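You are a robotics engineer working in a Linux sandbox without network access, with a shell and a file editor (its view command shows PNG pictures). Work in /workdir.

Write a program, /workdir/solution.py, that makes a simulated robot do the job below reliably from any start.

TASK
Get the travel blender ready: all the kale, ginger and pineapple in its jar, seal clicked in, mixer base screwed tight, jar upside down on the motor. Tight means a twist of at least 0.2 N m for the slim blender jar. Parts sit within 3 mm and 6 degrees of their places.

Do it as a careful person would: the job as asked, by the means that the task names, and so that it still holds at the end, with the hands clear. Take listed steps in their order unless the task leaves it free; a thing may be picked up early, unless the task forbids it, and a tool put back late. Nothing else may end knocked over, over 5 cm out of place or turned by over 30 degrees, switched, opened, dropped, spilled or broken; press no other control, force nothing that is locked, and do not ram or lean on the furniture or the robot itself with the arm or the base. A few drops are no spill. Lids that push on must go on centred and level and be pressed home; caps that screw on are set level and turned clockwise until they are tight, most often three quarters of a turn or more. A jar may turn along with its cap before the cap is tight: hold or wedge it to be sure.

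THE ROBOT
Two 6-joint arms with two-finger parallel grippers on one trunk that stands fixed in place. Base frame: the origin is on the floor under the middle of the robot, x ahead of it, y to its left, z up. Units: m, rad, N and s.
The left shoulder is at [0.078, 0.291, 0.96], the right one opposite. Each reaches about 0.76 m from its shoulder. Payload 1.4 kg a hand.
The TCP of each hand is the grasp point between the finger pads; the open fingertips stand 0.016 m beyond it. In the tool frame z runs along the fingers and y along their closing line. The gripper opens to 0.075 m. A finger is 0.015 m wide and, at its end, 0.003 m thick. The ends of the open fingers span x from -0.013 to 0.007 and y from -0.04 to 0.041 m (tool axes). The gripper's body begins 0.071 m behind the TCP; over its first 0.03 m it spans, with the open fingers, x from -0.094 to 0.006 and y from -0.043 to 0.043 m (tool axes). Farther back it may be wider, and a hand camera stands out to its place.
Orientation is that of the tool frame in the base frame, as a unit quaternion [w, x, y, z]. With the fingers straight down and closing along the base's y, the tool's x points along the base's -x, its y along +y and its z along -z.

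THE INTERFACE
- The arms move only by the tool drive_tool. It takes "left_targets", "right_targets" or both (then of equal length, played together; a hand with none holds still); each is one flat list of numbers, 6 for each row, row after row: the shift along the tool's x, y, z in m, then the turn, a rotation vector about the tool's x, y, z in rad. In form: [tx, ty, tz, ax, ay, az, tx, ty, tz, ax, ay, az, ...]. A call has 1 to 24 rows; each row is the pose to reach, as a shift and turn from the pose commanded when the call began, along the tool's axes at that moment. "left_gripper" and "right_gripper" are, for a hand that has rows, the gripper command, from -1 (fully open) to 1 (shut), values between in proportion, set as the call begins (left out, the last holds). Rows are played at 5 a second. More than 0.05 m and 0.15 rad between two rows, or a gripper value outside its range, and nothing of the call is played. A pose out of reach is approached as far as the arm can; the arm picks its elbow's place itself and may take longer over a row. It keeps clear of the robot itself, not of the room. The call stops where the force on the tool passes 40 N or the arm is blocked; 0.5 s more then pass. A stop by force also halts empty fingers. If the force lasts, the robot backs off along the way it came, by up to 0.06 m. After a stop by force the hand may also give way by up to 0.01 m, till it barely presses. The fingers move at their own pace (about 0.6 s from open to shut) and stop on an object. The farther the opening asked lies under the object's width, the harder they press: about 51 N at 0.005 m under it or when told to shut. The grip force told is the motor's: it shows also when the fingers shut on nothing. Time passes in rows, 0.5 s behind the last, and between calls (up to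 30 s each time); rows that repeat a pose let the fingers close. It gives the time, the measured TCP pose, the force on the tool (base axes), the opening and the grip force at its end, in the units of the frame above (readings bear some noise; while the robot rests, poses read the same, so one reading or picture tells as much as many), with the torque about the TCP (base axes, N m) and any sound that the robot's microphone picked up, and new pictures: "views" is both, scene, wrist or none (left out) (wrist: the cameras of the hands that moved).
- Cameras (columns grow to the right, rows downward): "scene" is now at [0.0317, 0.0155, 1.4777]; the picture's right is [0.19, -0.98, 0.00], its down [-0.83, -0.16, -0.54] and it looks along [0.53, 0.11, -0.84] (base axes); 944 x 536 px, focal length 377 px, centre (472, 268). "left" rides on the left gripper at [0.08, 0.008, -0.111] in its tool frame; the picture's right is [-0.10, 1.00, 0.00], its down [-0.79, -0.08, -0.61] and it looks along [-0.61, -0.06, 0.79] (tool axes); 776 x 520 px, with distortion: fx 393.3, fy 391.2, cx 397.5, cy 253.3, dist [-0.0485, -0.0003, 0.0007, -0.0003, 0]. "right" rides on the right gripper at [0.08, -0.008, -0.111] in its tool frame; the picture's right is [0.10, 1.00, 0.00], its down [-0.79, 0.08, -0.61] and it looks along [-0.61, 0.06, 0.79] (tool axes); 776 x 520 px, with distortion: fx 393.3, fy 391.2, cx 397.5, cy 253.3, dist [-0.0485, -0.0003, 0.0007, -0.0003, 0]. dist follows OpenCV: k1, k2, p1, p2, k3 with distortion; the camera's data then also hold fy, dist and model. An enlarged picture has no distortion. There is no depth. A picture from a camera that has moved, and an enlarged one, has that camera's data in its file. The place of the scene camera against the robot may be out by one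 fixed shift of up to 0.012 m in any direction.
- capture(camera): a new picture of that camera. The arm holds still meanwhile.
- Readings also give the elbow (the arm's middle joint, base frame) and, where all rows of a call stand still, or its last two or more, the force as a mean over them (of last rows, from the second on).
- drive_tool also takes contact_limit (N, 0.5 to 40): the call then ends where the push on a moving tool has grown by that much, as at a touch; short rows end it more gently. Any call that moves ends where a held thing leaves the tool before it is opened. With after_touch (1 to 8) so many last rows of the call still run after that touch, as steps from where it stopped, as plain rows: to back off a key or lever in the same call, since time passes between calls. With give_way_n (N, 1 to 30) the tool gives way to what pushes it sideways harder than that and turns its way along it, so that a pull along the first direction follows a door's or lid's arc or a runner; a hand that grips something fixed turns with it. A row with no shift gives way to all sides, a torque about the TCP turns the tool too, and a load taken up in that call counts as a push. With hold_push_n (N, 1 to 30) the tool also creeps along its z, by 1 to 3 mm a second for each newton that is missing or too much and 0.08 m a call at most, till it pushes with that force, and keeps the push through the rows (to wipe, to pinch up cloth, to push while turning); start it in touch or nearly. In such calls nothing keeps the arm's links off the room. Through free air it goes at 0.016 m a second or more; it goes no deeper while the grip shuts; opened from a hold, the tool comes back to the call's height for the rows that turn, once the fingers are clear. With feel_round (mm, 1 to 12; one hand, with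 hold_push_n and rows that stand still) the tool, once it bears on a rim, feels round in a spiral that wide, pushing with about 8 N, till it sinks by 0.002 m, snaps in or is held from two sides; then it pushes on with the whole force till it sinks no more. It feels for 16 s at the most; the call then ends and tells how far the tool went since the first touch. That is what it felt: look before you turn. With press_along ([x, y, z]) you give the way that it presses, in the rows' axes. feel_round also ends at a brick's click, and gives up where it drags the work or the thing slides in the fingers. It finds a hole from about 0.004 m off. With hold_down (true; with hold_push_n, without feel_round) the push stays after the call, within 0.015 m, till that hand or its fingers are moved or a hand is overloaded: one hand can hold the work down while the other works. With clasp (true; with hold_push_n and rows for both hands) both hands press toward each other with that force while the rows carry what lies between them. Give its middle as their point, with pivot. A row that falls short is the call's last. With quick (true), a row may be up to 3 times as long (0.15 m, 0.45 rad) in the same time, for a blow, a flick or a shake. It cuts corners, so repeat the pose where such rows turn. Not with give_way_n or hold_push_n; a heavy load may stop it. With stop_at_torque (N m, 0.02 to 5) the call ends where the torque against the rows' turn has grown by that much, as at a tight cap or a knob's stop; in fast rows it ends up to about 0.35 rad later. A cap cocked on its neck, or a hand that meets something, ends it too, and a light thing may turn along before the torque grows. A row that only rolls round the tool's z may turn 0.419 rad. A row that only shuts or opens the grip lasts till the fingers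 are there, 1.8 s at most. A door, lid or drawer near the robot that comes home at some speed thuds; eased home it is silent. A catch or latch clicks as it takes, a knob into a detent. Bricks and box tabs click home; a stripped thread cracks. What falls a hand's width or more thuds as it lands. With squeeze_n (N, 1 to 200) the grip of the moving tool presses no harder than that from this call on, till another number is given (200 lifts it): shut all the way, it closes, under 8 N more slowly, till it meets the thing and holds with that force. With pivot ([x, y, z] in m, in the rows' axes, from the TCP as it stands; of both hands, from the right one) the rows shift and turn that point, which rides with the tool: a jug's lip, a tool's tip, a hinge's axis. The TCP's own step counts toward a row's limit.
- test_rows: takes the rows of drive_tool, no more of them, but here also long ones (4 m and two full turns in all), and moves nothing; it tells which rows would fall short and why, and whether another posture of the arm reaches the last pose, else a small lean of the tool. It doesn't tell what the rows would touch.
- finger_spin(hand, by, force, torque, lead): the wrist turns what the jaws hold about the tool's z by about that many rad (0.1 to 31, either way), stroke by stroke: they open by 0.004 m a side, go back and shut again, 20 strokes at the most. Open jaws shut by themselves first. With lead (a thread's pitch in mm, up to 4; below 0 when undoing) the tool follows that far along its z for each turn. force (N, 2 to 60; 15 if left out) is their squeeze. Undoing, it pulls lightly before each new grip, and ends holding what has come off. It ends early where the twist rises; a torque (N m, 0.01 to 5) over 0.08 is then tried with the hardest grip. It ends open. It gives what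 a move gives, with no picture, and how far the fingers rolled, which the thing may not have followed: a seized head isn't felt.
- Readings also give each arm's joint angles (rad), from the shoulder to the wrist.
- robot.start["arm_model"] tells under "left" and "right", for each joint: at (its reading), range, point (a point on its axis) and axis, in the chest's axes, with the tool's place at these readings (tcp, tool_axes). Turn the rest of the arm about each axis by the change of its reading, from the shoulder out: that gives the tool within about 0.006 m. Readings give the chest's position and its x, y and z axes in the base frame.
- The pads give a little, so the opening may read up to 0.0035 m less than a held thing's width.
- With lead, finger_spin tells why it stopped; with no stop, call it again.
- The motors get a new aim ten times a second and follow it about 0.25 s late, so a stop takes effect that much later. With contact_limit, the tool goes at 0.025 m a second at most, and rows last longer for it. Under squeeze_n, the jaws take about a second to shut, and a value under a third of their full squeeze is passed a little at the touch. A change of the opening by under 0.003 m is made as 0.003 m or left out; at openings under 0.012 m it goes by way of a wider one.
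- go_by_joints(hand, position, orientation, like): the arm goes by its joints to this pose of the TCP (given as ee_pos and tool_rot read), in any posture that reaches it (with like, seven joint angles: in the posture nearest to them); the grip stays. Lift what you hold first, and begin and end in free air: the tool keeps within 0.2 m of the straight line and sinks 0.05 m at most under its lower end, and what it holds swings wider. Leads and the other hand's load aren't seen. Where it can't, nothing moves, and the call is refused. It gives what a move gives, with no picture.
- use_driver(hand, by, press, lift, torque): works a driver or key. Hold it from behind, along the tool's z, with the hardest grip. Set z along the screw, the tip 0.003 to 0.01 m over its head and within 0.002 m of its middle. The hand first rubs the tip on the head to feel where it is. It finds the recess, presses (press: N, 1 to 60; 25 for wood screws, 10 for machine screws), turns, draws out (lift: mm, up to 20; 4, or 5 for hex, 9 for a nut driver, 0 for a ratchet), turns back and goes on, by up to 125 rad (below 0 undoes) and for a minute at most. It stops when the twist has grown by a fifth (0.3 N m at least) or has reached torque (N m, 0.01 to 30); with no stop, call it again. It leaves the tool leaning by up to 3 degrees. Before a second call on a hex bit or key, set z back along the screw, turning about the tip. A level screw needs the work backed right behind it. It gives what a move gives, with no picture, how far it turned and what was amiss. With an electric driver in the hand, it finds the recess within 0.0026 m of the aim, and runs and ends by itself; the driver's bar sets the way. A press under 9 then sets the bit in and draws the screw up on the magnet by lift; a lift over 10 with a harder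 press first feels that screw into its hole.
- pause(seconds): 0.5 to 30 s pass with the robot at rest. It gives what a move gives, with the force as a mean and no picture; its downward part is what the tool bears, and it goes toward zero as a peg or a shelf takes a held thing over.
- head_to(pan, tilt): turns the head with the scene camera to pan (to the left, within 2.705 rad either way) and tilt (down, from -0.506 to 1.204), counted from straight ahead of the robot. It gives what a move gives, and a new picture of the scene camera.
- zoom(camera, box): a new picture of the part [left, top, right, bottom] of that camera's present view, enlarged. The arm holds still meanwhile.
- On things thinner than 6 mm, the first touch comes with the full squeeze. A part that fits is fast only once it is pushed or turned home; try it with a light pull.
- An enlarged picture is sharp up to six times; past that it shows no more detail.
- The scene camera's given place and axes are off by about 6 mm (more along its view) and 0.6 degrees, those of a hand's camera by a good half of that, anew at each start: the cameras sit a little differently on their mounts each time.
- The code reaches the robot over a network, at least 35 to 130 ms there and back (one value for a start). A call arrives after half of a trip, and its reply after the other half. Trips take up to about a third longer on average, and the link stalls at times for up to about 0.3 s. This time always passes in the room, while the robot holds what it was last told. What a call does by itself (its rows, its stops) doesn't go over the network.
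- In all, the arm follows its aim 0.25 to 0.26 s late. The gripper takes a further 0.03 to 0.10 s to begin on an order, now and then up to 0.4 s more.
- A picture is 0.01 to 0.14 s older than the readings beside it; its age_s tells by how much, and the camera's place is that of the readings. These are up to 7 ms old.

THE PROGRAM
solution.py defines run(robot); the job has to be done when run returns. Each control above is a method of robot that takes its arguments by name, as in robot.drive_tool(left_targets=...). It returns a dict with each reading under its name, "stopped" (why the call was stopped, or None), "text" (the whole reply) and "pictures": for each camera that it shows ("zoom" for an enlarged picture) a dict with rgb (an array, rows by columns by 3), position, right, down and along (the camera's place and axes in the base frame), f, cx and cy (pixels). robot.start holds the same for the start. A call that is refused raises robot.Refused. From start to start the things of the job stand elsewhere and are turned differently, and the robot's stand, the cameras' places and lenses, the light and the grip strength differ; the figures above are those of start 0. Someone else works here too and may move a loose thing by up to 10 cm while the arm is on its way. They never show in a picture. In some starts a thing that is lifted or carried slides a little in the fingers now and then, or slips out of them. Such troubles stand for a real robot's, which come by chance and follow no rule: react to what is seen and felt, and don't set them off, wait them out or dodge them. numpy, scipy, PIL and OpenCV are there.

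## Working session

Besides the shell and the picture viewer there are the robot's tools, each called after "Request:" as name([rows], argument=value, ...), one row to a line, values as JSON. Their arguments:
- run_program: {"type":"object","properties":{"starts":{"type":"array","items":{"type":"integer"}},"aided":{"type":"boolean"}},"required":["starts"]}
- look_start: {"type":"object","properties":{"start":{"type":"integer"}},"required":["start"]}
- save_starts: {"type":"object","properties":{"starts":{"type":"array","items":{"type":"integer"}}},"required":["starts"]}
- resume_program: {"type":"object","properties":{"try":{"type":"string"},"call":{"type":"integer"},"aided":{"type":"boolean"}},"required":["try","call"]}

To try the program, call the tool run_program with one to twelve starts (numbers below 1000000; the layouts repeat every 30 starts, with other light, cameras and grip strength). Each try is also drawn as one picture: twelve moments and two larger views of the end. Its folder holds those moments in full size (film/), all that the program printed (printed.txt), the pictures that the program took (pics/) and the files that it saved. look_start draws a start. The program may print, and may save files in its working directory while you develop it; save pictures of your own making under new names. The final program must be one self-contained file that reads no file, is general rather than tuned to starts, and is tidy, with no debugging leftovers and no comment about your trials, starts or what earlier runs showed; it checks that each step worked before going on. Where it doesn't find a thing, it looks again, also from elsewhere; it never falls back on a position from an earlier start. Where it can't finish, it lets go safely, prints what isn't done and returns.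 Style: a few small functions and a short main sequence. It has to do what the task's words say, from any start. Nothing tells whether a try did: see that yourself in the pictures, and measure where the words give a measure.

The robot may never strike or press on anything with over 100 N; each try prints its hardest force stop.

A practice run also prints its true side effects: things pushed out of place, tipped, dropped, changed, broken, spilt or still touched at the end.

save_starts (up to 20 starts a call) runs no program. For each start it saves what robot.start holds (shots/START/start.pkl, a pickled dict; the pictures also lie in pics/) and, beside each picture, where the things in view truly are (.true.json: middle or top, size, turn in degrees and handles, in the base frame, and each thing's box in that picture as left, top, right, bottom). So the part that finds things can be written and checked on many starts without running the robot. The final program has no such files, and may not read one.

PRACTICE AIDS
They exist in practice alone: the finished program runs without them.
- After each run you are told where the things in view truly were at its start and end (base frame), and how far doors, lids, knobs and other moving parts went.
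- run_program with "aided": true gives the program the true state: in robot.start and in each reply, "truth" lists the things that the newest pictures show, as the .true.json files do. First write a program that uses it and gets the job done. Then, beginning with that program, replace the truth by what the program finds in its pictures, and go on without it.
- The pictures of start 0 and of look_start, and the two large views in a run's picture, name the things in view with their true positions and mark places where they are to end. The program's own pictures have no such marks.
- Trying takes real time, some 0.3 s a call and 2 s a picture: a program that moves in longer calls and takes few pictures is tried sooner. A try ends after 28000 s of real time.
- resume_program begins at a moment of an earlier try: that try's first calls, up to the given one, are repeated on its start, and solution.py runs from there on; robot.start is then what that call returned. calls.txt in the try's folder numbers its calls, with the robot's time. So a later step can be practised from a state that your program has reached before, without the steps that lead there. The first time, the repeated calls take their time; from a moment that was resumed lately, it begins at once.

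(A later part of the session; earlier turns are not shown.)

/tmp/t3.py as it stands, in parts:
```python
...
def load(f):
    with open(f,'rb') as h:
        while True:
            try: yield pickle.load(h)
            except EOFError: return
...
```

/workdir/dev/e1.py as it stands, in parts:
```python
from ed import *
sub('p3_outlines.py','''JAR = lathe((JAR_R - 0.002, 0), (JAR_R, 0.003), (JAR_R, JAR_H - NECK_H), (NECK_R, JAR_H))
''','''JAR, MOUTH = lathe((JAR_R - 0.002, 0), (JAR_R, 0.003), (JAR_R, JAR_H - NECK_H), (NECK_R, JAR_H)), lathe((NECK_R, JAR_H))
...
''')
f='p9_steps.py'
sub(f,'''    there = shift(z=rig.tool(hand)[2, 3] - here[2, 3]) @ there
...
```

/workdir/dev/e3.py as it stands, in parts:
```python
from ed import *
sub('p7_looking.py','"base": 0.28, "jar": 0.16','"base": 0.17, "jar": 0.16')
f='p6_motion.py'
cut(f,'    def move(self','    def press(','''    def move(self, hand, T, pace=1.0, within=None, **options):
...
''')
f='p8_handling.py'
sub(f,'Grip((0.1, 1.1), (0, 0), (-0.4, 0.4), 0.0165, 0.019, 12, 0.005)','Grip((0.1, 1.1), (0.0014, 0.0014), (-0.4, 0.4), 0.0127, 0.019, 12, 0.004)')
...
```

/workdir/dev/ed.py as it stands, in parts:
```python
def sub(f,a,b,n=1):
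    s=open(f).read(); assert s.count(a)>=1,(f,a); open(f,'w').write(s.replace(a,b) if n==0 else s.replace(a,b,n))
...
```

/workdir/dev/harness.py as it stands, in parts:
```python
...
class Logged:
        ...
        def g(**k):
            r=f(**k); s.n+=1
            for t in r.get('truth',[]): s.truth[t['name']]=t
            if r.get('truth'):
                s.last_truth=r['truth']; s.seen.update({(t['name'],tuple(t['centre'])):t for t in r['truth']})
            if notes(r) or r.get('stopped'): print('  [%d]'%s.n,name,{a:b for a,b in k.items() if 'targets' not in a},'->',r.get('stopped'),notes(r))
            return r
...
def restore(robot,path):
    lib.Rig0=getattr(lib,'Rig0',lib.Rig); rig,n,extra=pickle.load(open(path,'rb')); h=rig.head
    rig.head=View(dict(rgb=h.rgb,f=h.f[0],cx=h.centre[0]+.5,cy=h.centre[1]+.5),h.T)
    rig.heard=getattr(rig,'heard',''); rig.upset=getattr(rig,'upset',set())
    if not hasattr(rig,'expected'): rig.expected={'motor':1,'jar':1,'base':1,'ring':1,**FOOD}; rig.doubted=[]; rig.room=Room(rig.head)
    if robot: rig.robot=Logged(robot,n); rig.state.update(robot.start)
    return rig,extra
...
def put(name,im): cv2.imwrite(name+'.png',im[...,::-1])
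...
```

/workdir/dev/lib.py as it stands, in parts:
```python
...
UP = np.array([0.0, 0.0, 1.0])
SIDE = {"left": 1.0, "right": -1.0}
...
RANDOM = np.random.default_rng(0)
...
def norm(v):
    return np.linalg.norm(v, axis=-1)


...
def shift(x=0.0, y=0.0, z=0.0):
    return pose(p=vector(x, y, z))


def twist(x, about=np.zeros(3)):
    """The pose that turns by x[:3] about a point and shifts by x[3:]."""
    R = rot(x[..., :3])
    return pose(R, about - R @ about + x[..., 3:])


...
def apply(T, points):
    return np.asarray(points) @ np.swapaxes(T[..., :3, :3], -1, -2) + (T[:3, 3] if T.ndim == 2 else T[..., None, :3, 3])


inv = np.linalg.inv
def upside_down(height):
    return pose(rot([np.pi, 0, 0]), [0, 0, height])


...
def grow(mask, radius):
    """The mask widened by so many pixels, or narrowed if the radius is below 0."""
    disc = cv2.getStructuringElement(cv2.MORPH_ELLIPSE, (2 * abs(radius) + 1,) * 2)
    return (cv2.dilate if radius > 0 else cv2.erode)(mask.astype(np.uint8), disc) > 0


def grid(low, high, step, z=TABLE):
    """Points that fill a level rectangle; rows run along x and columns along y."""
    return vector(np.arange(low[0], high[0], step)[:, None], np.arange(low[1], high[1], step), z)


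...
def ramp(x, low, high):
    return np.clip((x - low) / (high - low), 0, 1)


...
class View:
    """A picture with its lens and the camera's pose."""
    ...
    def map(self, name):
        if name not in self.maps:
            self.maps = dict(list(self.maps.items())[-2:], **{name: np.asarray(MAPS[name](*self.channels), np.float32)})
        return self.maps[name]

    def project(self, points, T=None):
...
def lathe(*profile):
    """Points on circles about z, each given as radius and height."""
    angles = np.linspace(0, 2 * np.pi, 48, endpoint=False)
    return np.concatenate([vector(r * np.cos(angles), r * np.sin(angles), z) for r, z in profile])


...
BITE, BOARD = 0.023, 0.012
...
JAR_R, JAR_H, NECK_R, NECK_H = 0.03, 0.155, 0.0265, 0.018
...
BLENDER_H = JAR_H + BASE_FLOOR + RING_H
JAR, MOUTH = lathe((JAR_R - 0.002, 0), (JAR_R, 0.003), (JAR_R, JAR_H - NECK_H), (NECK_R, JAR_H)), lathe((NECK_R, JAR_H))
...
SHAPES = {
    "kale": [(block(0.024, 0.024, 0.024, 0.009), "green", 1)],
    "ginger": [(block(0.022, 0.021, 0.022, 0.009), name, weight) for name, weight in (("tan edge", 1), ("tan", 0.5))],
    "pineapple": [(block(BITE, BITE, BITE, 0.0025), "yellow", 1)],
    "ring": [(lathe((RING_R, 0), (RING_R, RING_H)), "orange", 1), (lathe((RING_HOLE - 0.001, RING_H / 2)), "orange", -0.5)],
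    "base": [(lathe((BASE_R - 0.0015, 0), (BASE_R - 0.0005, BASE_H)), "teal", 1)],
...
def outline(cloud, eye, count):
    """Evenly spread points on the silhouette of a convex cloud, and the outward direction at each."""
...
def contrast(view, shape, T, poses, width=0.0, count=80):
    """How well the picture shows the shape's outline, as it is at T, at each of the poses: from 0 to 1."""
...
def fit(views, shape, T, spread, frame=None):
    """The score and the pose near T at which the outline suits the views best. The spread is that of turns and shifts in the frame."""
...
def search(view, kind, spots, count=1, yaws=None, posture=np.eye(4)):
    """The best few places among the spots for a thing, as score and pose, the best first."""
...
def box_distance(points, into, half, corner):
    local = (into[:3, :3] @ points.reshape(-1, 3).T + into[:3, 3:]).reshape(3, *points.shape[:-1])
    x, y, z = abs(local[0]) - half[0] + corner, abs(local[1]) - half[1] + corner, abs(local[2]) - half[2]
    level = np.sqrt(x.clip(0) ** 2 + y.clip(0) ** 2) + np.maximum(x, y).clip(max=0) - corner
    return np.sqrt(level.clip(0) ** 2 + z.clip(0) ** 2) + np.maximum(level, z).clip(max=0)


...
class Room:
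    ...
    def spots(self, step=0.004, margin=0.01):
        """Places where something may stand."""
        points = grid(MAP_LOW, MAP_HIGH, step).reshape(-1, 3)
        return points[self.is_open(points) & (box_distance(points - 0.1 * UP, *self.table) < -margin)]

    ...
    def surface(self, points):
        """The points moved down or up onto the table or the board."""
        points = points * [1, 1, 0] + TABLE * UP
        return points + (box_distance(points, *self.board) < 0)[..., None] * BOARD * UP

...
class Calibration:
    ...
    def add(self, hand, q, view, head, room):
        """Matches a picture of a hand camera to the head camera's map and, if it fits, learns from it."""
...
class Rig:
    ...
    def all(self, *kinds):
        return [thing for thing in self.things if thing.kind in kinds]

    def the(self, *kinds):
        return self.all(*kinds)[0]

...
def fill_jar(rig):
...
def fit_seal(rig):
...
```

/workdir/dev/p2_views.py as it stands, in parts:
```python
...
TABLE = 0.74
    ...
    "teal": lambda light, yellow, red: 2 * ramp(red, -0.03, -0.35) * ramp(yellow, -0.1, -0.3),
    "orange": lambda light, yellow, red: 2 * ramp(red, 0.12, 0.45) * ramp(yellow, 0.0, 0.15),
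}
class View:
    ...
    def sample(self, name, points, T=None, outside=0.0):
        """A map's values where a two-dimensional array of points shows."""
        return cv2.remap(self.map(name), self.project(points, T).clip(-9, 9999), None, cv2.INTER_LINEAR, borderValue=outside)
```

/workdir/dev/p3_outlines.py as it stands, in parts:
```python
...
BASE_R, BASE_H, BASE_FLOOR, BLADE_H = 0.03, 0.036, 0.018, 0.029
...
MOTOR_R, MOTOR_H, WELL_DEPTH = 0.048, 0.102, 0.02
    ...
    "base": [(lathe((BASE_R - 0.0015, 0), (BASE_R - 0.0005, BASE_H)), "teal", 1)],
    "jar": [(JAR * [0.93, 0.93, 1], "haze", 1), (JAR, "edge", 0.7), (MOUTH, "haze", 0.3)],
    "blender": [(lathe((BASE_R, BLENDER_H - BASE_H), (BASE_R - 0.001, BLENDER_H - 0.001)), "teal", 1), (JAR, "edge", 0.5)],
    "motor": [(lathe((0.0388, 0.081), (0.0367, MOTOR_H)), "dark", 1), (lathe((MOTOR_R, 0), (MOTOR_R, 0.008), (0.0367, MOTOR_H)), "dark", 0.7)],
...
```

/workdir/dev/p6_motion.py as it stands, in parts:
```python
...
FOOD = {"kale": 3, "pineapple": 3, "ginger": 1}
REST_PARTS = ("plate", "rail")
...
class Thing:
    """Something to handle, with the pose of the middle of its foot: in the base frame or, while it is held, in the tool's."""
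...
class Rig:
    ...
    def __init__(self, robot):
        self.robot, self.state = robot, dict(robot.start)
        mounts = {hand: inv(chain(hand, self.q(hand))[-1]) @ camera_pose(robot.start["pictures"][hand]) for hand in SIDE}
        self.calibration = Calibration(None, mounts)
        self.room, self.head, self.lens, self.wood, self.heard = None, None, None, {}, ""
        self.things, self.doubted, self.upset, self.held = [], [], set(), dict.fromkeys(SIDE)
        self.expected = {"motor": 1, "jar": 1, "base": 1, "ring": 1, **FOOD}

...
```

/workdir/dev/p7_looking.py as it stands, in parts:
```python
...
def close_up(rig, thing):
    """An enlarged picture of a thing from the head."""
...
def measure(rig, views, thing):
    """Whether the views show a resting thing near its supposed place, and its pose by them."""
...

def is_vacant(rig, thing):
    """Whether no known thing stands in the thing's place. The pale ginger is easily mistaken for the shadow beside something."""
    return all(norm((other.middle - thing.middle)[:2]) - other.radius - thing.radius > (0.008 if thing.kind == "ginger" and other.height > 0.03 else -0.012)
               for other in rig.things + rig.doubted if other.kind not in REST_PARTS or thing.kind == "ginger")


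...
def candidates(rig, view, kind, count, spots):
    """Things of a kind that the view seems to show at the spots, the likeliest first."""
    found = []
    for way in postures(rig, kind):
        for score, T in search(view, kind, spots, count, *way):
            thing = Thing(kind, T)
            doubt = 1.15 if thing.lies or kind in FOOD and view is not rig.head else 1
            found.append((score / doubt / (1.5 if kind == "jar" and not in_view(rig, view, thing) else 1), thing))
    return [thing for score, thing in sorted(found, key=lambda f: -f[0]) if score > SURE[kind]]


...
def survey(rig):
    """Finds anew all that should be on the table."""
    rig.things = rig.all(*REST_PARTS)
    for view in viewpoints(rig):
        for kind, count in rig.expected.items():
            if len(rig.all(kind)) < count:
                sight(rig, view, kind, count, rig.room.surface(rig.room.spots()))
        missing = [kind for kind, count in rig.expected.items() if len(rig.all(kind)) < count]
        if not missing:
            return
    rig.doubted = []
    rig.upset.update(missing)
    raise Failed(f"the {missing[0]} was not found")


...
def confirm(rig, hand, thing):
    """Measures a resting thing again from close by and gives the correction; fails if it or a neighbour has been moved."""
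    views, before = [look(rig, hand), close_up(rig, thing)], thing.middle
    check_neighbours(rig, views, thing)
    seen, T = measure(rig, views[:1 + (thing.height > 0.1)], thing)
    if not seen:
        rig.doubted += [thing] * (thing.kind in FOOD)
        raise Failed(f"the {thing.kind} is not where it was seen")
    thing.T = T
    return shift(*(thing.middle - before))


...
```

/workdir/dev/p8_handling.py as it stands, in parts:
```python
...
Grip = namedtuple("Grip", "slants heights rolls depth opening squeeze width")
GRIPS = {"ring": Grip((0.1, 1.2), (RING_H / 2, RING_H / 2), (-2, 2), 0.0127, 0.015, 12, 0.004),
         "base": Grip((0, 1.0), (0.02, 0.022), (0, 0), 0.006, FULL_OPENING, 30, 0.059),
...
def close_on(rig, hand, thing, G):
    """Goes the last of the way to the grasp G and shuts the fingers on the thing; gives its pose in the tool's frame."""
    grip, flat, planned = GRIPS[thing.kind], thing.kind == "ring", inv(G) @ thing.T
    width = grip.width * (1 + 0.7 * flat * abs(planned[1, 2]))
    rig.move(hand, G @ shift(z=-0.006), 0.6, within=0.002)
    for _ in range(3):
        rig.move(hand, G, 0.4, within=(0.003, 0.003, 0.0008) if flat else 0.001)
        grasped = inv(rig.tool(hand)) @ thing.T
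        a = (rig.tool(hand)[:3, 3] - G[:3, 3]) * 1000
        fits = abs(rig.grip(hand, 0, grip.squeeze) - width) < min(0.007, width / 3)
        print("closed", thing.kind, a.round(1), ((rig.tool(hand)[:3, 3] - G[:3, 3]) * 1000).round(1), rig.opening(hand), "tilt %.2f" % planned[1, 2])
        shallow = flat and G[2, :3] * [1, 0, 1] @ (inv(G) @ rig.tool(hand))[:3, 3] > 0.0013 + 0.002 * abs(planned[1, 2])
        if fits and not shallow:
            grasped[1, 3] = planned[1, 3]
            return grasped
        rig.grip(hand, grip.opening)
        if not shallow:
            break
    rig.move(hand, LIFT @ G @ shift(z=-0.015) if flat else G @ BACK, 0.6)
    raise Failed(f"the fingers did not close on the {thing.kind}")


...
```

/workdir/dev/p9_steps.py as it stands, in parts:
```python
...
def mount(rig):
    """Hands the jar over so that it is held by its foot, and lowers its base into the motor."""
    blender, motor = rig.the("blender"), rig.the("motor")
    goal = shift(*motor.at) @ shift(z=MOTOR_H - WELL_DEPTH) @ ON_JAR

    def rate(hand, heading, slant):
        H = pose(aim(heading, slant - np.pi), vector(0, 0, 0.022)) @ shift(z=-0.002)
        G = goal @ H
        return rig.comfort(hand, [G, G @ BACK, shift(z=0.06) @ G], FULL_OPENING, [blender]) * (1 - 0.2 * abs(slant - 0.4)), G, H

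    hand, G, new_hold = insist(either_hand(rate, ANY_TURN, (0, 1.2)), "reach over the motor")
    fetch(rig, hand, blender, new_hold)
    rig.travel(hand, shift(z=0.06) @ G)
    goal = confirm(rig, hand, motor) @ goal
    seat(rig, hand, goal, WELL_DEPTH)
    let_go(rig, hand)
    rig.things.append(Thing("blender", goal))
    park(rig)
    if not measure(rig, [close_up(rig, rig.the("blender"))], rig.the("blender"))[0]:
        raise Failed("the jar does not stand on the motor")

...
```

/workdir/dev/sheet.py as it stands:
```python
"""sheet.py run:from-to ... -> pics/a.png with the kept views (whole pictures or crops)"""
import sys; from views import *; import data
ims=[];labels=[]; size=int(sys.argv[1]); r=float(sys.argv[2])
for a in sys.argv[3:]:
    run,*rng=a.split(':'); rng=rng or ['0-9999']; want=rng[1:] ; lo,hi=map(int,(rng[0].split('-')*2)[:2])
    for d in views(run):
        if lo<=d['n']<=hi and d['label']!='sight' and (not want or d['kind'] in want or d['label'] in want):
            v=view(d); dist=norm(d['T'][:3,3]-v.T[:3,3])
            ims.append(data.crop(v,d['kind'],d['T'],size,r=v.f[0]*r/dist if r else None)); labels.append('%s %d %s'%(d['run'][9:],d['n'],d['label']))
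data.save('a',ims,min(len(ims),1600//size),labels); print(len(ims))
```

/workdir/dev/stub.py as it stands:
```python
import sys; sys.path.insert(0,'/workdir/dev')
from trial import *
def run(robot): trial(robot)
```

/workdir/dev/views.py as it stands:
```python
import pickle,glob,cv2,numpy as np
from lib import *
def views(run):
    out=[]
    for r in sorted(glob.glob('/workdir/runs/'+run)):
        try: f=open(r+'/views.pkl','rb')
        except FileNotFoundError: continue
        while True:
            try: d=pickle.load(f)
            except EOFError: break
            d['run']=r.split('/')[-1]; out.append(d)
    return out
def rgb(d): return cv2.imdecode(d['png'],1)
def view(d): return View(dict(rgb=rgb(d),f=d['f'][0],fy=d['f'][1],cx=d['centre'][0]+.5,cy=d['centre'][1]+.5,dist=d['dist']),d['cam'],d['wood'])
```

```bash
cd /workdir/dev; cat > jarfull.py <<'EOF'
from harness import *
import glob,gc,data
out=[]
for r in sorted(glob.glob('/workdir/runs/0[345][0-9]_*')):
    if not all(os.path.exists(r+'/'+n+'.pkl') for n in ('fill_jar','fit_seal')): continue
    try:
        a,na,_=pickle.load(open(r+'/fill_jar.pkl','rb'))
    except AttributeError:
        lib.Rig0=lib.Rig; a,na,_=pickle.load(open(r+'/fill_jar.pkl','rb'))
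    if na<120: continue
    rig,_=restore(None,r+'/fit_seal.pkl')
    T=a.the('jar').T; h=rig.head
    uv=h.project(T[:3,3]+0.08*UP); x0,y0=np.int32(uv-350).clip(0)
    out.append(dict(run=r[14:],T=T,cam=h.T,f=h.f[0],c=h.centre-(x0,y0),wood=h.wood,png=cv2.imencode('.png',h.rgb[y0:y0+700,x0:x0+700])[1],board=rig.room.board))
    print(r[14:],((rig.the('jar').at-T[:3,3])*1000).round(0),'score at truth %.2f'%contrast(h,SHAPES['jar'],T,T[None])[0],'fit %.2f'%fit([h],SHAPES['jar'],T,[0,0,0,.002,.002,0])[0],'chosen %.2f'%contrast(h,SHAPES['jar'],rig.the('jar').T,rig.the('jar').T[None])[0])
    del rig,a,h; gc.collect()
pickle.dump(out,open('/workdir/jarfull.pkl','wb'))
EOF
python3 jarfull.py
```

```text
034_start130 [-5.  2.  0.] score at truth 0.23 fit 0.35 chosen 0.32
034_start131 [ 0. -0.  0.] score at truth 0.35 fit 0.36 chosen 0.35
034_start132 [-0. -0.  0.] score at truth 0.33 fit 0.33 chosen 0.33
034_start134 [ 0. -0.  0.] score at truth 0.33 fit 0.35 chosen 0.34
034_start136 [ 0. -0.  0.] score at truth 0.36 fit 0.36 chosen 0.36
037_start139 [-2.  0.  0.] score at truth 0.31 fit 0.38 chosen 0.38
037_start140 [-1. -1.  0.] score at truth 0.22 fit 0.28 chosen 0.28
037_start141 [0. 2. 0.] score at truth 0.20 fit 0.30 chosen 0.30
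037_start142 [-2.  1.  0.] score at truth 0.27 fit 0.32 chosen 0.32
037_start143 [-1. -2.  0.] score at truth 0.25 fit 0.33 chosen 0.32
037_start145 [ 0. -0.  0.] score at truth 0.32 fit 0.33 chosen 0.32
037_start146 [-2. -1.  0.] score at truth 0.22 fit 0.31 chosen 0.31
037_start147 [-0.  0.  0.] score at truth 0.32 fit 0.32 chosen 0.32
037_start149 [ 1. -0.  0.] score at truth 0.30 fit 0.30 chosen 0.29
043_start150 [-0. -3.  0.] score at truth 0.27 fit 0.31 chosen 0.31
043_start152 [ 1. -1.  0.] score at truth 0.31 fit 0.33 chosen 0.33
043_start153 [2. 1. 0.] score at truth 0.24 fit 0.30 chosen 0.30
043_start155 [-1.  1.  0.] score at truth 0.35 fit 0.39 chosen 0.39
043_start159 [ 1. -3.  0.] score at truth 0.30 fit 0.36 chosen 0.36
058_start300 [-1.  0.  0.] score at truth 0.26 fit 0.28 chosen 0.29
058_start301 [-1. -0.  0.] score at truth 0.32 fit 0.35 chosen 0.35
058_start302 [-1. -0.  0.] score at truth 0.27 fit 0.28 chosen 0.28
058_start303 [-1. -0.  0.] score at truth 0.34 fit 0.37 chosen 0.37
058_start304 [-0. -4.  0.] score at truth 0.25 fit 0.26 chosen 0.27
058_start306 [-4.  2.  0.] score at truth 0.25 fit 0.31 chosen 0.31
058_start307 [28. 27.  0.] score at truth 0.16 fit 0.23 chosen 0.25
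058_start308 [5. 1. 0.] score at truth 0.23 fit 0.28 chosen 0.25
058_start314 [ 2. -0.  0.] score at truth 0.21 fit 0.35 chosen 0.35
```

```bash
cd /workdir/dev; cat > /tmp/t.py <<'EOF'
from harness import *
import data
ims=[]
for d in pickle.load(open('/workdir/jarfull.pkl','rb')):
    if d['run'][-3:] in ('307','308','304','140','300','302'):
        v=View(dict(rgb=cv2.imdecode(d['png'],1),f=d['f'],cx=d['c'][0]+.5,cy=d['c'][1]+.5),d['cam'],d['wood'])
        im=np.clip(v.rgb*1.4,0,255).astype(np.uint8)
        for p in v.project(outline(JAR,apply(inv(d['T']),v.T[:3,3]),40)[0]@d['T'][:3,:3].T+d['T'][:3,3]): cv2.circle(im,tuple(np.int32(p)),1,(255,0,255),-1)
        hz=np.nan_to_num(v.map('haze'),nan=-9); g=np.where(hz[...,None]==-9,(90,0,0),np.clip(128+hz*50,0,255)[...,None]).astype(np.uint8)
        ims.append(np.vstack([im[200:500,225:475],g[200:500,225:475]]))
put('/workdir/pics/a',np.hstack(ims))
EOF
PYTHONPATH=.:$PYTHONPATH python3 /tmp/t.py
```

```text
(no output)
```

View /workdir/pics/a.png

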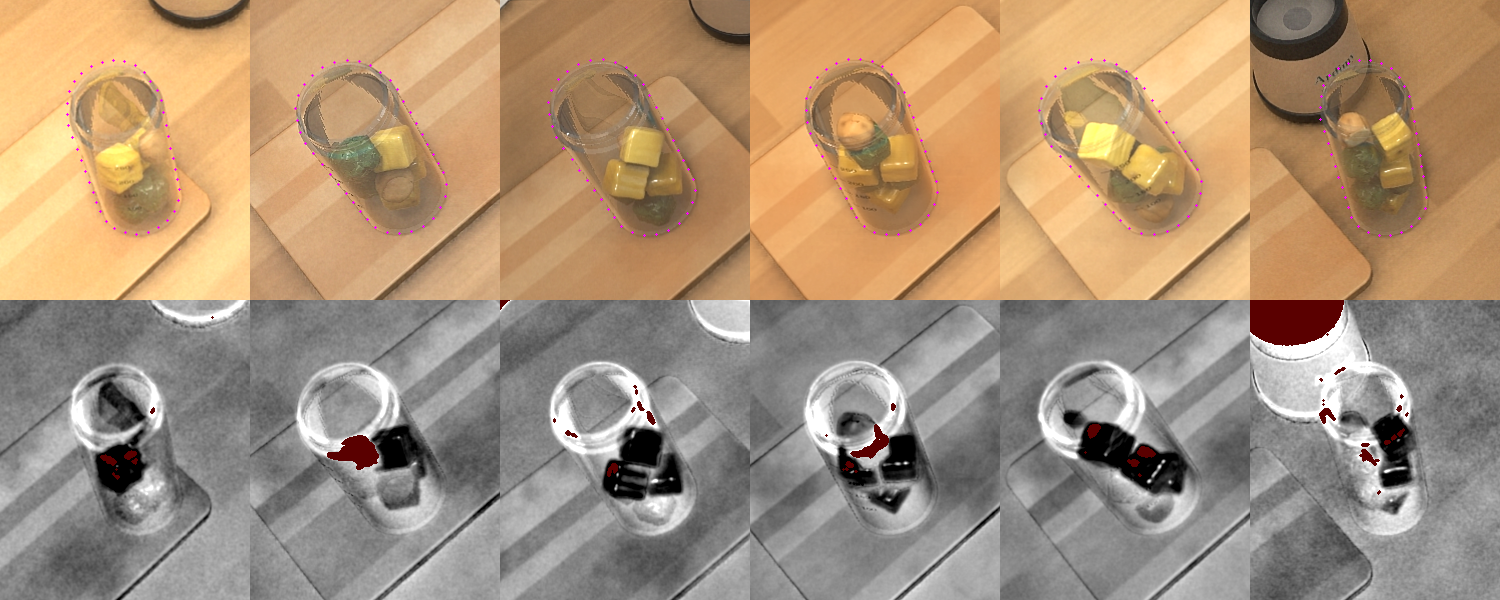

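```bash
cd /workdir/dev; cat > /tmp/t.py <<'EOF'
from harness import *
import gc,glob
M=lib.MAPS
M['haze2']=lambda light, yellow, red: np.where(grow((yellow>0.13)|(yellow<-0.33) | (abs(red) > 0.22), 1), np.nan, -yellow / 0.07)
M['haze3']=lambda light, yellow, red: np.where(grow((yellow<-0.33) | (abs(red) > 0.22), 1), np.nan, np.maximum(-yellow / 0.07,(yellow-0.12)/0.07))
IN=lathe((0.021,JAR_H))
V={'now':SHAPES['jar'],
 'h2':[(JAR*[.93,.93,1],'haze2',1),(JAR,'edge',.7),(MOUTH,'haze2',.3)],
 'mouth':[(JAR*[.93,.93,1],'haze',1),(JAR,'edge',.7),(MOUTH,'haze',.7)],
 'hole':[(JAR*[.93,.93,1],'haze',1),(JAR,'edge',.7),(MOUTH,'haze',.5),(IN,'haze',-.4)],
 'h2hole':[(JAR*[.93,.93,1],'haze2',1),(JAR,'edge',.7),(MOUTH,'haze2',.5),(IN,'haze2',-.4)],
 'h2hole23':[(JAR*[.93,.93,1],'haze2',1),(JAR,'edge',.7),(lathe((0.028,JAR_H)),'haze2',.5),(lathe((0.023,JAR_H)),'haze2',-.4)]}
res={k:[] for k in V}
for d in pickle.load(open('/workdir/jarfull.pkl','rb')):
    v=View(dict(rgb=cv2.imdecode(d['png'],1),f=d['f'],cx=d['c'][0]+.5,cy=d['c'][1]+.5),d['cam'],d['wood'])
    at=d['T'][:3,3]; spots=grid(at[:2]-0.1,at[:2]+0.1,0.004).reshape(-1,3); spots=spots+(box_distance(spots,*d['board'])<0)[:,None]*BOARD*UP
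    for k,s in V.items():
        SHAPES['jar']=s; f=search(v,'jar',spots,5); t=[a for a,T in f if norm(T[:3,3]-at)<0.008]; w=[a for a,T in f if norm(T[:3,3]-at)>0.012]
        res[k].append((max(t+[0]),max(w+[0])))
    gc.collect()
for k,r in res.items():
    r=np.array(r); print(k,'true',np.sort(r[:,0])[[0,1,2,5,14]].round(2),'false',np.sort(r[:,1])[[-1,-2,-3,14]].round(2),'ratio',np.sort(r[:,0]/r[:,1])[:6].round(2))
EOF
PYTHONPATH=.:$PYTHONPATH python3 /tmp/t.py; head -30 jareval3.py
```

```text
now true [0.23 0.27 0.28 0.29 0.33] false [0.3  0.3  0.28 0.24] ratio [0.94 1.1  1.11 1.19 1.19 1.24]
h2 true [0.23 0.26 0.29 0.3  0.33] false [0.29 0.29 0.29 0.25] ratio [0.98 1.09 1.14 1.16 1.18 1.19]
mouth true [0.29 0.31 0.33 0.35 0.38] false [0.25 0.24 0.24 0.21] ratio [1.42 1.44 1.57 1.58 1.63 1.65]
hole true [0.26 0.26 0.29 0.3  0.34] false [0.23 0.22 0.22 0.19] ratio [1.34 1.5  1.55 1.56 1.6  1.6 ]
h2hole true [0.26 0.27 0.29 0.31 0.33] false [0.23 0.22 0.22 0.19] ratio [1.47 1.52 1.53 1.54 1.57 1.57]
h2hole23 true [0.3  0.3  0.3  0.31 0.33] false [0.22 0.21 0.21 0.19] ratio [1.55 1.59 1.6  1.61 1.69 1.69]
import pickle,numpy as np
np.set_printoptions(precision=3,suppress=True,linewidth=200)
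o=pickle.load(open('/tmp/je0.pkl','rb'))+pickle.load(open('/tmp/je1.pkl','rb'))
for top in (True,False):
    print('top' if top else 'side',sum(x[2]==top for x in o))
    for k in o[0][3]:
        a=np.array([x[3][k] for x in o if x[2]==top]); e=np.hypot(a[:,2],a[:,3])
        print('%8s'%k,'pos',np.percentile(a[:,0],[0,2,10,50]),'neg',np.percentile(a[:,1],[50,90,98]),'err',np.percentile(e,[50,90,98,100]).round(1),'bias',a[:,2:4].mean(0).round(1),'views',np.median(a[:,4:],0))
```

```bash
cd /workdir/dev; cat > /tmp/t.py <<'EOF'
from harness import *
import gc,glob
part=int(sys.argv[1])
M=lib.MAPS
M['haze2']=lambda light, yellow, red: np.where(grow((yellow>0.13)|(yellow<-0.33) | (abs(red) > 0.22), 1), np.nan, -yellow / 0.07)
V={'now':SHAPES['jar'],
 'mouth':[(JAR*[.93,.93,1],'haze',1),(JAR,'edge',.7),(MOUTH,'haze',.7)],
 'hole23':[(JAR*[.93,.93,1],'haze',1),(JAR,'edge',.7),(lathe((0.028,JAR_H)),'haze',.5),(lathe((0.023,JAR_H)),'haze',-.4)],
 'h2hole23':[(JAR*[.93,.93,1],'haze2',1),(JAR,'edge',.7),(lathe((0.028,JAR_H)),'haze2',.5),(lathe((0.023,JAR_H)),'haze2',-.4)]}
res=[]; seen=set(); runs=[]
for r in sorted(glob.glob('/workdir/runs/0[345][0-9]_*/cal.pkl'))[::-1]:
    s=r.split('start')[1]
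    if s not in seen: seen.add(s); runs.append(r)
for r in runs[part::2]:
    try: rig,ex=restore(None,r)
    except Exception as e: continue
    c=[t['centre'] for t in ex.get('truth',[]) if 'jar' in t['name']]
    if not c: continue
    at=np.array(c[0])+rig.off/1000; spots=rig.room.surface(rig.room.spots()); row={}
    for k,s in V.items():
        SHAPES['jar']=s; f=search(rig.head,'jar',spots,5); t=[(a,norm((T[:3,3]-at)[:2])) for a,T in f if norm((T[:3,3]-at)[:2])<0.009]; w=[a for a,T in f if norm((T[:3,3]-at)[:2])>0.013]
        row[k]=(*max(t+[(0,0)]),max(w+[0]))
    res.append((r[14:26],row)); del rig; gc.collect()
pickle.dump(res,open('/tmp/j%d.pkl'%part,'wb'))
EOF
export PYTHONPATH=.:$PYTHONPATH; python3 /tmp/t.py 0 & python3 /tmp/t.py 1; wait; python3 - <<'EOF'
import pickle,numpy as np
o=pickle.load(open('/tmp/j0.pkl','rb'))+pickle.load(open('/tmp/j1.pkl','rb')); print(len(o))
for k in o[0][1]:
    r=np.array([x[1][k] for x in o]); i=np.argsort(r[:,0]/r[:,2])
    print(k,'true',np.percentile(r[:,0],[0,3,10,50]).round(2),'false',np.percentile(r[:,2],[100,97,90,50]).round(2),'err',(np.percentile(r[:,1],[50,90])*1000).round(1),'ratio',[(o[j][0][-3:],round(r[j,0]/r[j,2],2)) for j in i[:5]])
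EOF
```

```text
Traceback (most recent call last):
  File "/tmp/t.py", line 19, in <module>
    at=np.array(c[0])+rig.off/1000; spots=rig.room.surface(rig.room.spots()); row={}
                      ^^^^^^^
AttributeError: 'Rig' object has no attribute 'off'
Traceback (most recent call last):
  File "/tmp/t.py", line 19, in <module>
    at=np.array(c[0])+rig.off/1000; spots=rig.room.surface(rig.room.spots()); row={}
                      ^^^^^^^
AttributeError: 'Rig' object has no attribute 'off'
Traceback (most recent call last):
  File "<stdin>", line 2, in <module>
FileNotFoundError: [Errno 2] No such file or directory: '/tmp/j0.pkl'
```

```bash
cd /workdir/dev; sed -i 's/    if not c: continue/    if not c or not hasattr(rig,"off"): continue/' /tmp/t.py; export PYTHONPATH=.:$PYTHONPATH; python3 /tmp/t.py 0 & python3 /tmp/t.py 1; wait; cat > /tmp/r.py <<'EOF'
import pickle,numpy as np
o=pickle.load(open('/tmp/j0.pkl','rb'))+pickle.load(open('/tmp/j1.pkl','rb')); print(len(o))
for k in o[0][1]:
    r=np.array([x[1][k] for x in o]); i=np.argsort(r[:,0]/r[:,2])
    print(k,'true',np.percentile(r[:,0],[0,3,10,50]).round(2),'false',np.percentile(r[:,2],[100,97,90,50]).round(2),'err',(np.percentile(r[:,1],[50,90])*1000).round(1),'ratio',[(o[j][0][-3:],float(round(r[j,0]/r[j,2],2))) for j in i[:5]])
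EOF
python3 /tmp/r.py
```

```text
54
now true [0.25 0.35 0.5  0.57] false [0.42 0.4  0.39 0.35] err [2.5 4. ] ratio [('308', 0.8), ('158', 0.85), ('141', 1.27), ('136', 1.32), ('153', 1.39)]
mouth true [0.   0.29 0.5  0.59] false [0.38 0.35 0.34 0.3 ] err [2.5 4.2] ratio [('158', 0.0), ('308', 0.69), ('141', 1.33), ('171', 1.55), ('136', 1.6)]
hole23 true [0.19 0.27 0.47 0.56] false [0.34 0.32 0.3  0.27] err [2.4 4. ] ratio [('308', 0.83), ('158', 0.91), ('141', 1.5), ('159', 1.58), ('171', 1.78)]
h2hole23 true [0.19 0.27 0.48 0.56] false [0.34 0.32 0.3  0.27] err [2.4 4. ] ratio [('308', 0.83), ('158', 0.92), ('141', 1.49), ('159', 1.57), ('171', 1.8)]
```

```bash
cd /workdir/dev; cat > /tmp/t.py <<'EOF'
from views import *
import lib,gc
M=lib.MAPS
M['t2']=lambda light, yellow, red: 2 * ramp(red, -0.3, -0.6) * ramp(yellow, -0.35, -0.6)
M['t3']=lambda light, yellow, red: 2 * ramp(red, -0.3, -0.55) * ramp(yellow, -0.45, -0.7)
rows={}
for run in ('043_*','058_*'):
  for d in views(run):
    if d['kind'] in ('blender','base') and d['label'] in ('confirm','hold','mount') and not (d['run']=='058_start302' and d['n']>525):
        v=view(d); T=d['T']; cloud=SHAPES[d['kind']][0][0]
        sc=[]
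        for m in ('teal','t2','t3'):
            tries=T@twist(RANDOM.normal(size=(60,6))*[0,0,0,.001,.001,.001])
            sc.append(contrast(v,[(cloud,m,1)],T,tries).max())
        if d['kind']=='blender':
            F=T@upside_down(BLENDER_H); tries=shift(*(RANDOM.normal(size=(3,400))*0.012))@F
            sc+=[contrast(v,[(cloud,m,1)],F,tries).max() for m in ('teal','t2','t3')]
        rows.setdefault((d['kind'],d['label'],'hand' if d['dist'].any() else 'head'),[]).append(sc); del v; gc.collect()
np.set_printoptions(precision=2,suppress=True)
for k,r in sorted(rows.items()):
    r=np.array(r); print(k,len(r),'p10',np.percentile(r[:,:3],10,0),'p50',np.percentile(r[:,:3],50,0),*(['flipped max',r[:,3:].max(0),'p90',np.percentile(r[:,3:],90,0)] if r.shape[1]>3 else []))
EOF
PYTHONPATH=.:$PYTHONPATH python3 /tmp/t.py
```

```text
('base', 'confirm', 'hand') 97 p10 [0.12 0.04 0.03] p50 [0.81 0.62 0.56]
('base', 'hold', 'hand') 58 p10 [0.24 0.36 0.3 ] p50 [0.4  0.52 0.47]
('base', 'hold', 'head') 45 p10 [0.51 0.46 0.44] p50 [0.65 0.66 0.64]
('blender', 'confirm', 'hand') 13 p10 [0.47 0.5  0.41] p50 [0.57 0.64 0.55] flipped max [0.08 0.02 0.01] p90 [0.07 0.   0.  ]
('blender', 'confirm', 'head') 13 p10 [0.03 0.   0.  ] p50 [0.07 0.05 0.04] flipped max [0.2  0.06 0.06] p90 [0.15 0.05 0.05]
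('blender', 'hold', 'hand') 55 p10 [0. 0. 0.] p50 [0.11 0.03 0.02] flipped max [0.21 0.1  0.09] p90 [0.16 0.04 0.04]
('blender', 'hold', 'head') 42 p10 [0.2  0.21 0.24] p50 [0.35 0.37 0.31] flipped max [0.26 0.06 0.05] p90 [0.22 0.04 0.02]
('blender', 'mount', 'head') 12 p10 [0.16 0.11 0.13] p50 [0.22 0.16 0.16] flipped max [0.16 0.08 0.08] p90 [0.14 0.04 0.05]
```

```bash
cd /workdir/dev; for r in ../runs/043_* ../runs/058_*; do grep -q "CHECKPOINT mount" $r/log.txt && (grep "fit blender" $r/log.txt | tail -1 | sed 's/  */ /g'|cut -c1-90); done; python3 sheet.py 300 0.12 058_start30[0134678]:440-700:mount
```

```text
[463 696s] fit blender 0.27 moved [ 0. 0. 0. 3.8 -0.7 0. ] err [ 4. -1. -0.]
[471 722s] fit blender 0.26 moved [ 0. 0. 0. 0.2 -3.5 0. ] err [-0. -3. -0.]
[460 650s] fit blender 0.27 moved [0. 0. 0. 2.3 3.7 0. ] err [ 2. 5. -0.]
[460 679s] fit blender 0.25 moved [0. 0. 0. 4.9 1.9 0. ] err [ 6. 3. -0.]
[481 711s] fit blender 0.26 moved [0. 0. 0. 1.8 4.2 0. ] err [ 1. 4. -0.]
[487 682s] fit blender 0.25 moved [0. 0. 0. 3.2 5.1 0. ] err [ 2. 6. -0.]
[511 686s] fit blender 0.26 moved [ 0. 0. 0. 5.1 -1.7 0. ] err [ 4. -1. -0.]
[473 648s] fit blender 0.28 moved [0. 0. 0. 2.9 3.5 0. ] err [ 3. 4. -0.]
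[604 846s] fit blender 0.27 moved [ 0. 0. 0. 3.3 -3.5 0. ] err [ 5. -4. -0.]
[540 823s] fit blender 0.25 moved [0. 0. 0. 3.3 6. 0. ] err [ 4. 6. -0.]
[530 774s] fit blender 0.27 moved [ 0. 0. 0. 4.9 -1.8 0. ] err [ 5. -2. -0.]
[488 661s] fit blender 0.30 moved [ 0. 0. 0. 4.4 -2.4 0. ] err [ 5. -2. -0.]
7
```

View /workdir/pics/a.png

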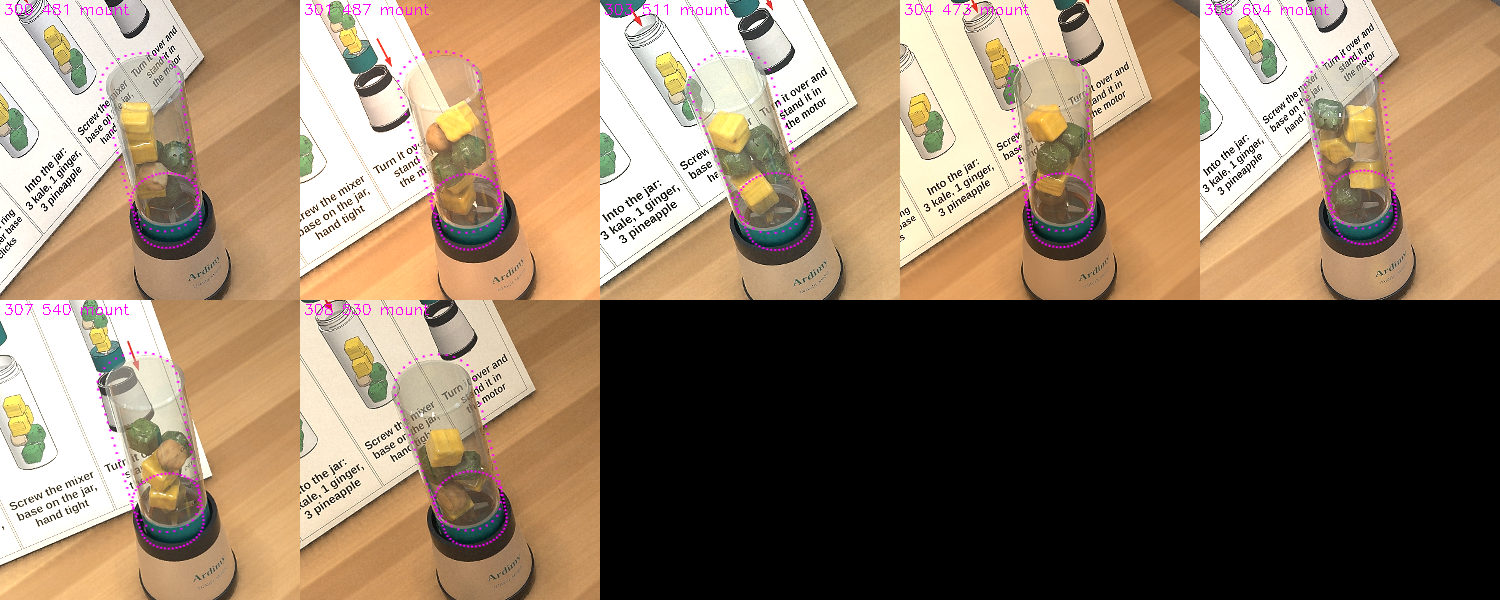

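```bash
cd /workdir/dev; mkdir -p bak4; cp p*.py bak4/; cat > /tmp/e.py <<'EOF'
from ed import *
sub('p2_views.py','''    "orange":''','''    "deep teal": lambda light, yellow, red: 2 * ramp(red, -0.3, -0.6) * ramp(yellow, -0.35, -0.6),
    "orange":''')
sub('p3_outlines.py','BLENDER_H - 0.001)), "teal", 1)','BLENDER_H - 0.001)), "deep teal", 1)')
sub('p3_outlines.py','(JAR, "edge", 0.7), (MOUTH, "haze", 0.3)],','(JAR, "edge", 0.7), (lathe((0.028, JAR_H)), "haze", 0.5), (lathe((0.023, JAR_H)), "haze", -0.4)],')
sub('p8_handling.py','0.0127, 0.015, 12, 0.004)','0.0127, 0.015, 12, 0.0051)')
sub('p8_handling.py','(1 + 0.7 * flat * abs(planned[1, 2]))','(1 + 0.4 * flat * abs(planned[1, 2]))')
sub('p7_looking.py','''def is_vacant(''','''def shows_base(view, motor):
    """Whether the base's colour shows just over the collar of the motor."""
    band = lathe((BASE_R, MOTOR_H + 0.006), (BASE_R, MOTOR_H + 0.011))
    print("band", view.sample("deep teal", apply(motor.T, band)[None]).mean())
    return view.sample("deep teal", apply(motor.T, band)[None]).mean() > 0.2


def is_vacant(''')
sub('p9_steps.py','''    if not measure(rig, [close_up(rig, rig.the("blender"))], rig.the("blender"))[0]:
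''','''    if not shows_base(close_up(rig, motor), motor):
''')
sub('p7_looking.py','''    """Things of a kind that the view seems to show at the spots, the likeliest first."""
    found = []
''','''    """Things of a kind that the view seems to show at the spots, the likeliest first. The clear jar is likeliest where it was left."""
    found = []
    for thing in rig.remembered:
        if thing.kind == kind:
            score, T = fit([view], SHAPES[kind], thing.T, [0, 0, 0, 0.002, 0.002, 0])
            found.append((1.25 * score, Thing(kind, T)))
''')
sub('p7_looking.py','''    rig.things = rig.all(*REST_PARTS)
''','''    rig.things, rig.remembered = rig.all(*REST_PARTS), rig.all("jar", "blender")
''')
sub('p7_looking.py','''        rig.doubted += [thing] * (thing.kind in FOOD)
''','''        rig.doubted += [thing] * (thing.kind in FOOD)
''')
sub('p6_motion.py','self.things, self.doubted, self.upset, self.held = [], [], set(), dict.fromkeys(SIDE)','self.things, self.remembered, self.doubted, self.upset, self.held = [], [], [], set(), dict.fromkeys(SIDE)')
sub('harness.py',"rig.heard=getattr(rig,'heard','');","rig.heard=getattr(rig,'heard',''); rig.remembered=getattr(rig,'remembered',[]);")
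EOF
PYTHONPATH=. python3 /tmp/e.py && ./build.sh; cat > /tmp/t.py <<'EOF'
from views import *
import gc
for d in views('058_*')+views('043_*'):
    if d['label']=='mount' or (d['kind']=='motor' and not d['dist'].any()):
        T=shift(*d['T'][:2,3],TABLE)
        print(d['run'],d['label'],end=' '); shows_base(view(d),Thing('motor',T)); gc.collect()
EOF
PYTHONPATH=.:$PYTHONPATH python3 /tmp/t.py | awk '{printf "%s %.2f; ",$2,$4}'
```

```text
confirm 0.48; mount 0.64; confirm 0.68; mount 0.53; confirm 0.00; confirm 0.62; mount 0.62; confirm 0.45; mount 0.60; confirm 0.44; mount 0.54; confirm 0.54; mount 0.46; confirm 0.48; mount 0.56; confirm 0.61; mount 0.61; confirm 0.54; mount 0.65; confirm 0.50; mount 0.78; confirm 0.64; mount 0.63; confirm 0.58; mount 0.41; 
```

```bash
cd /workdir/dev; cp stub.py ../solution.py
```

```text
(no output)
```

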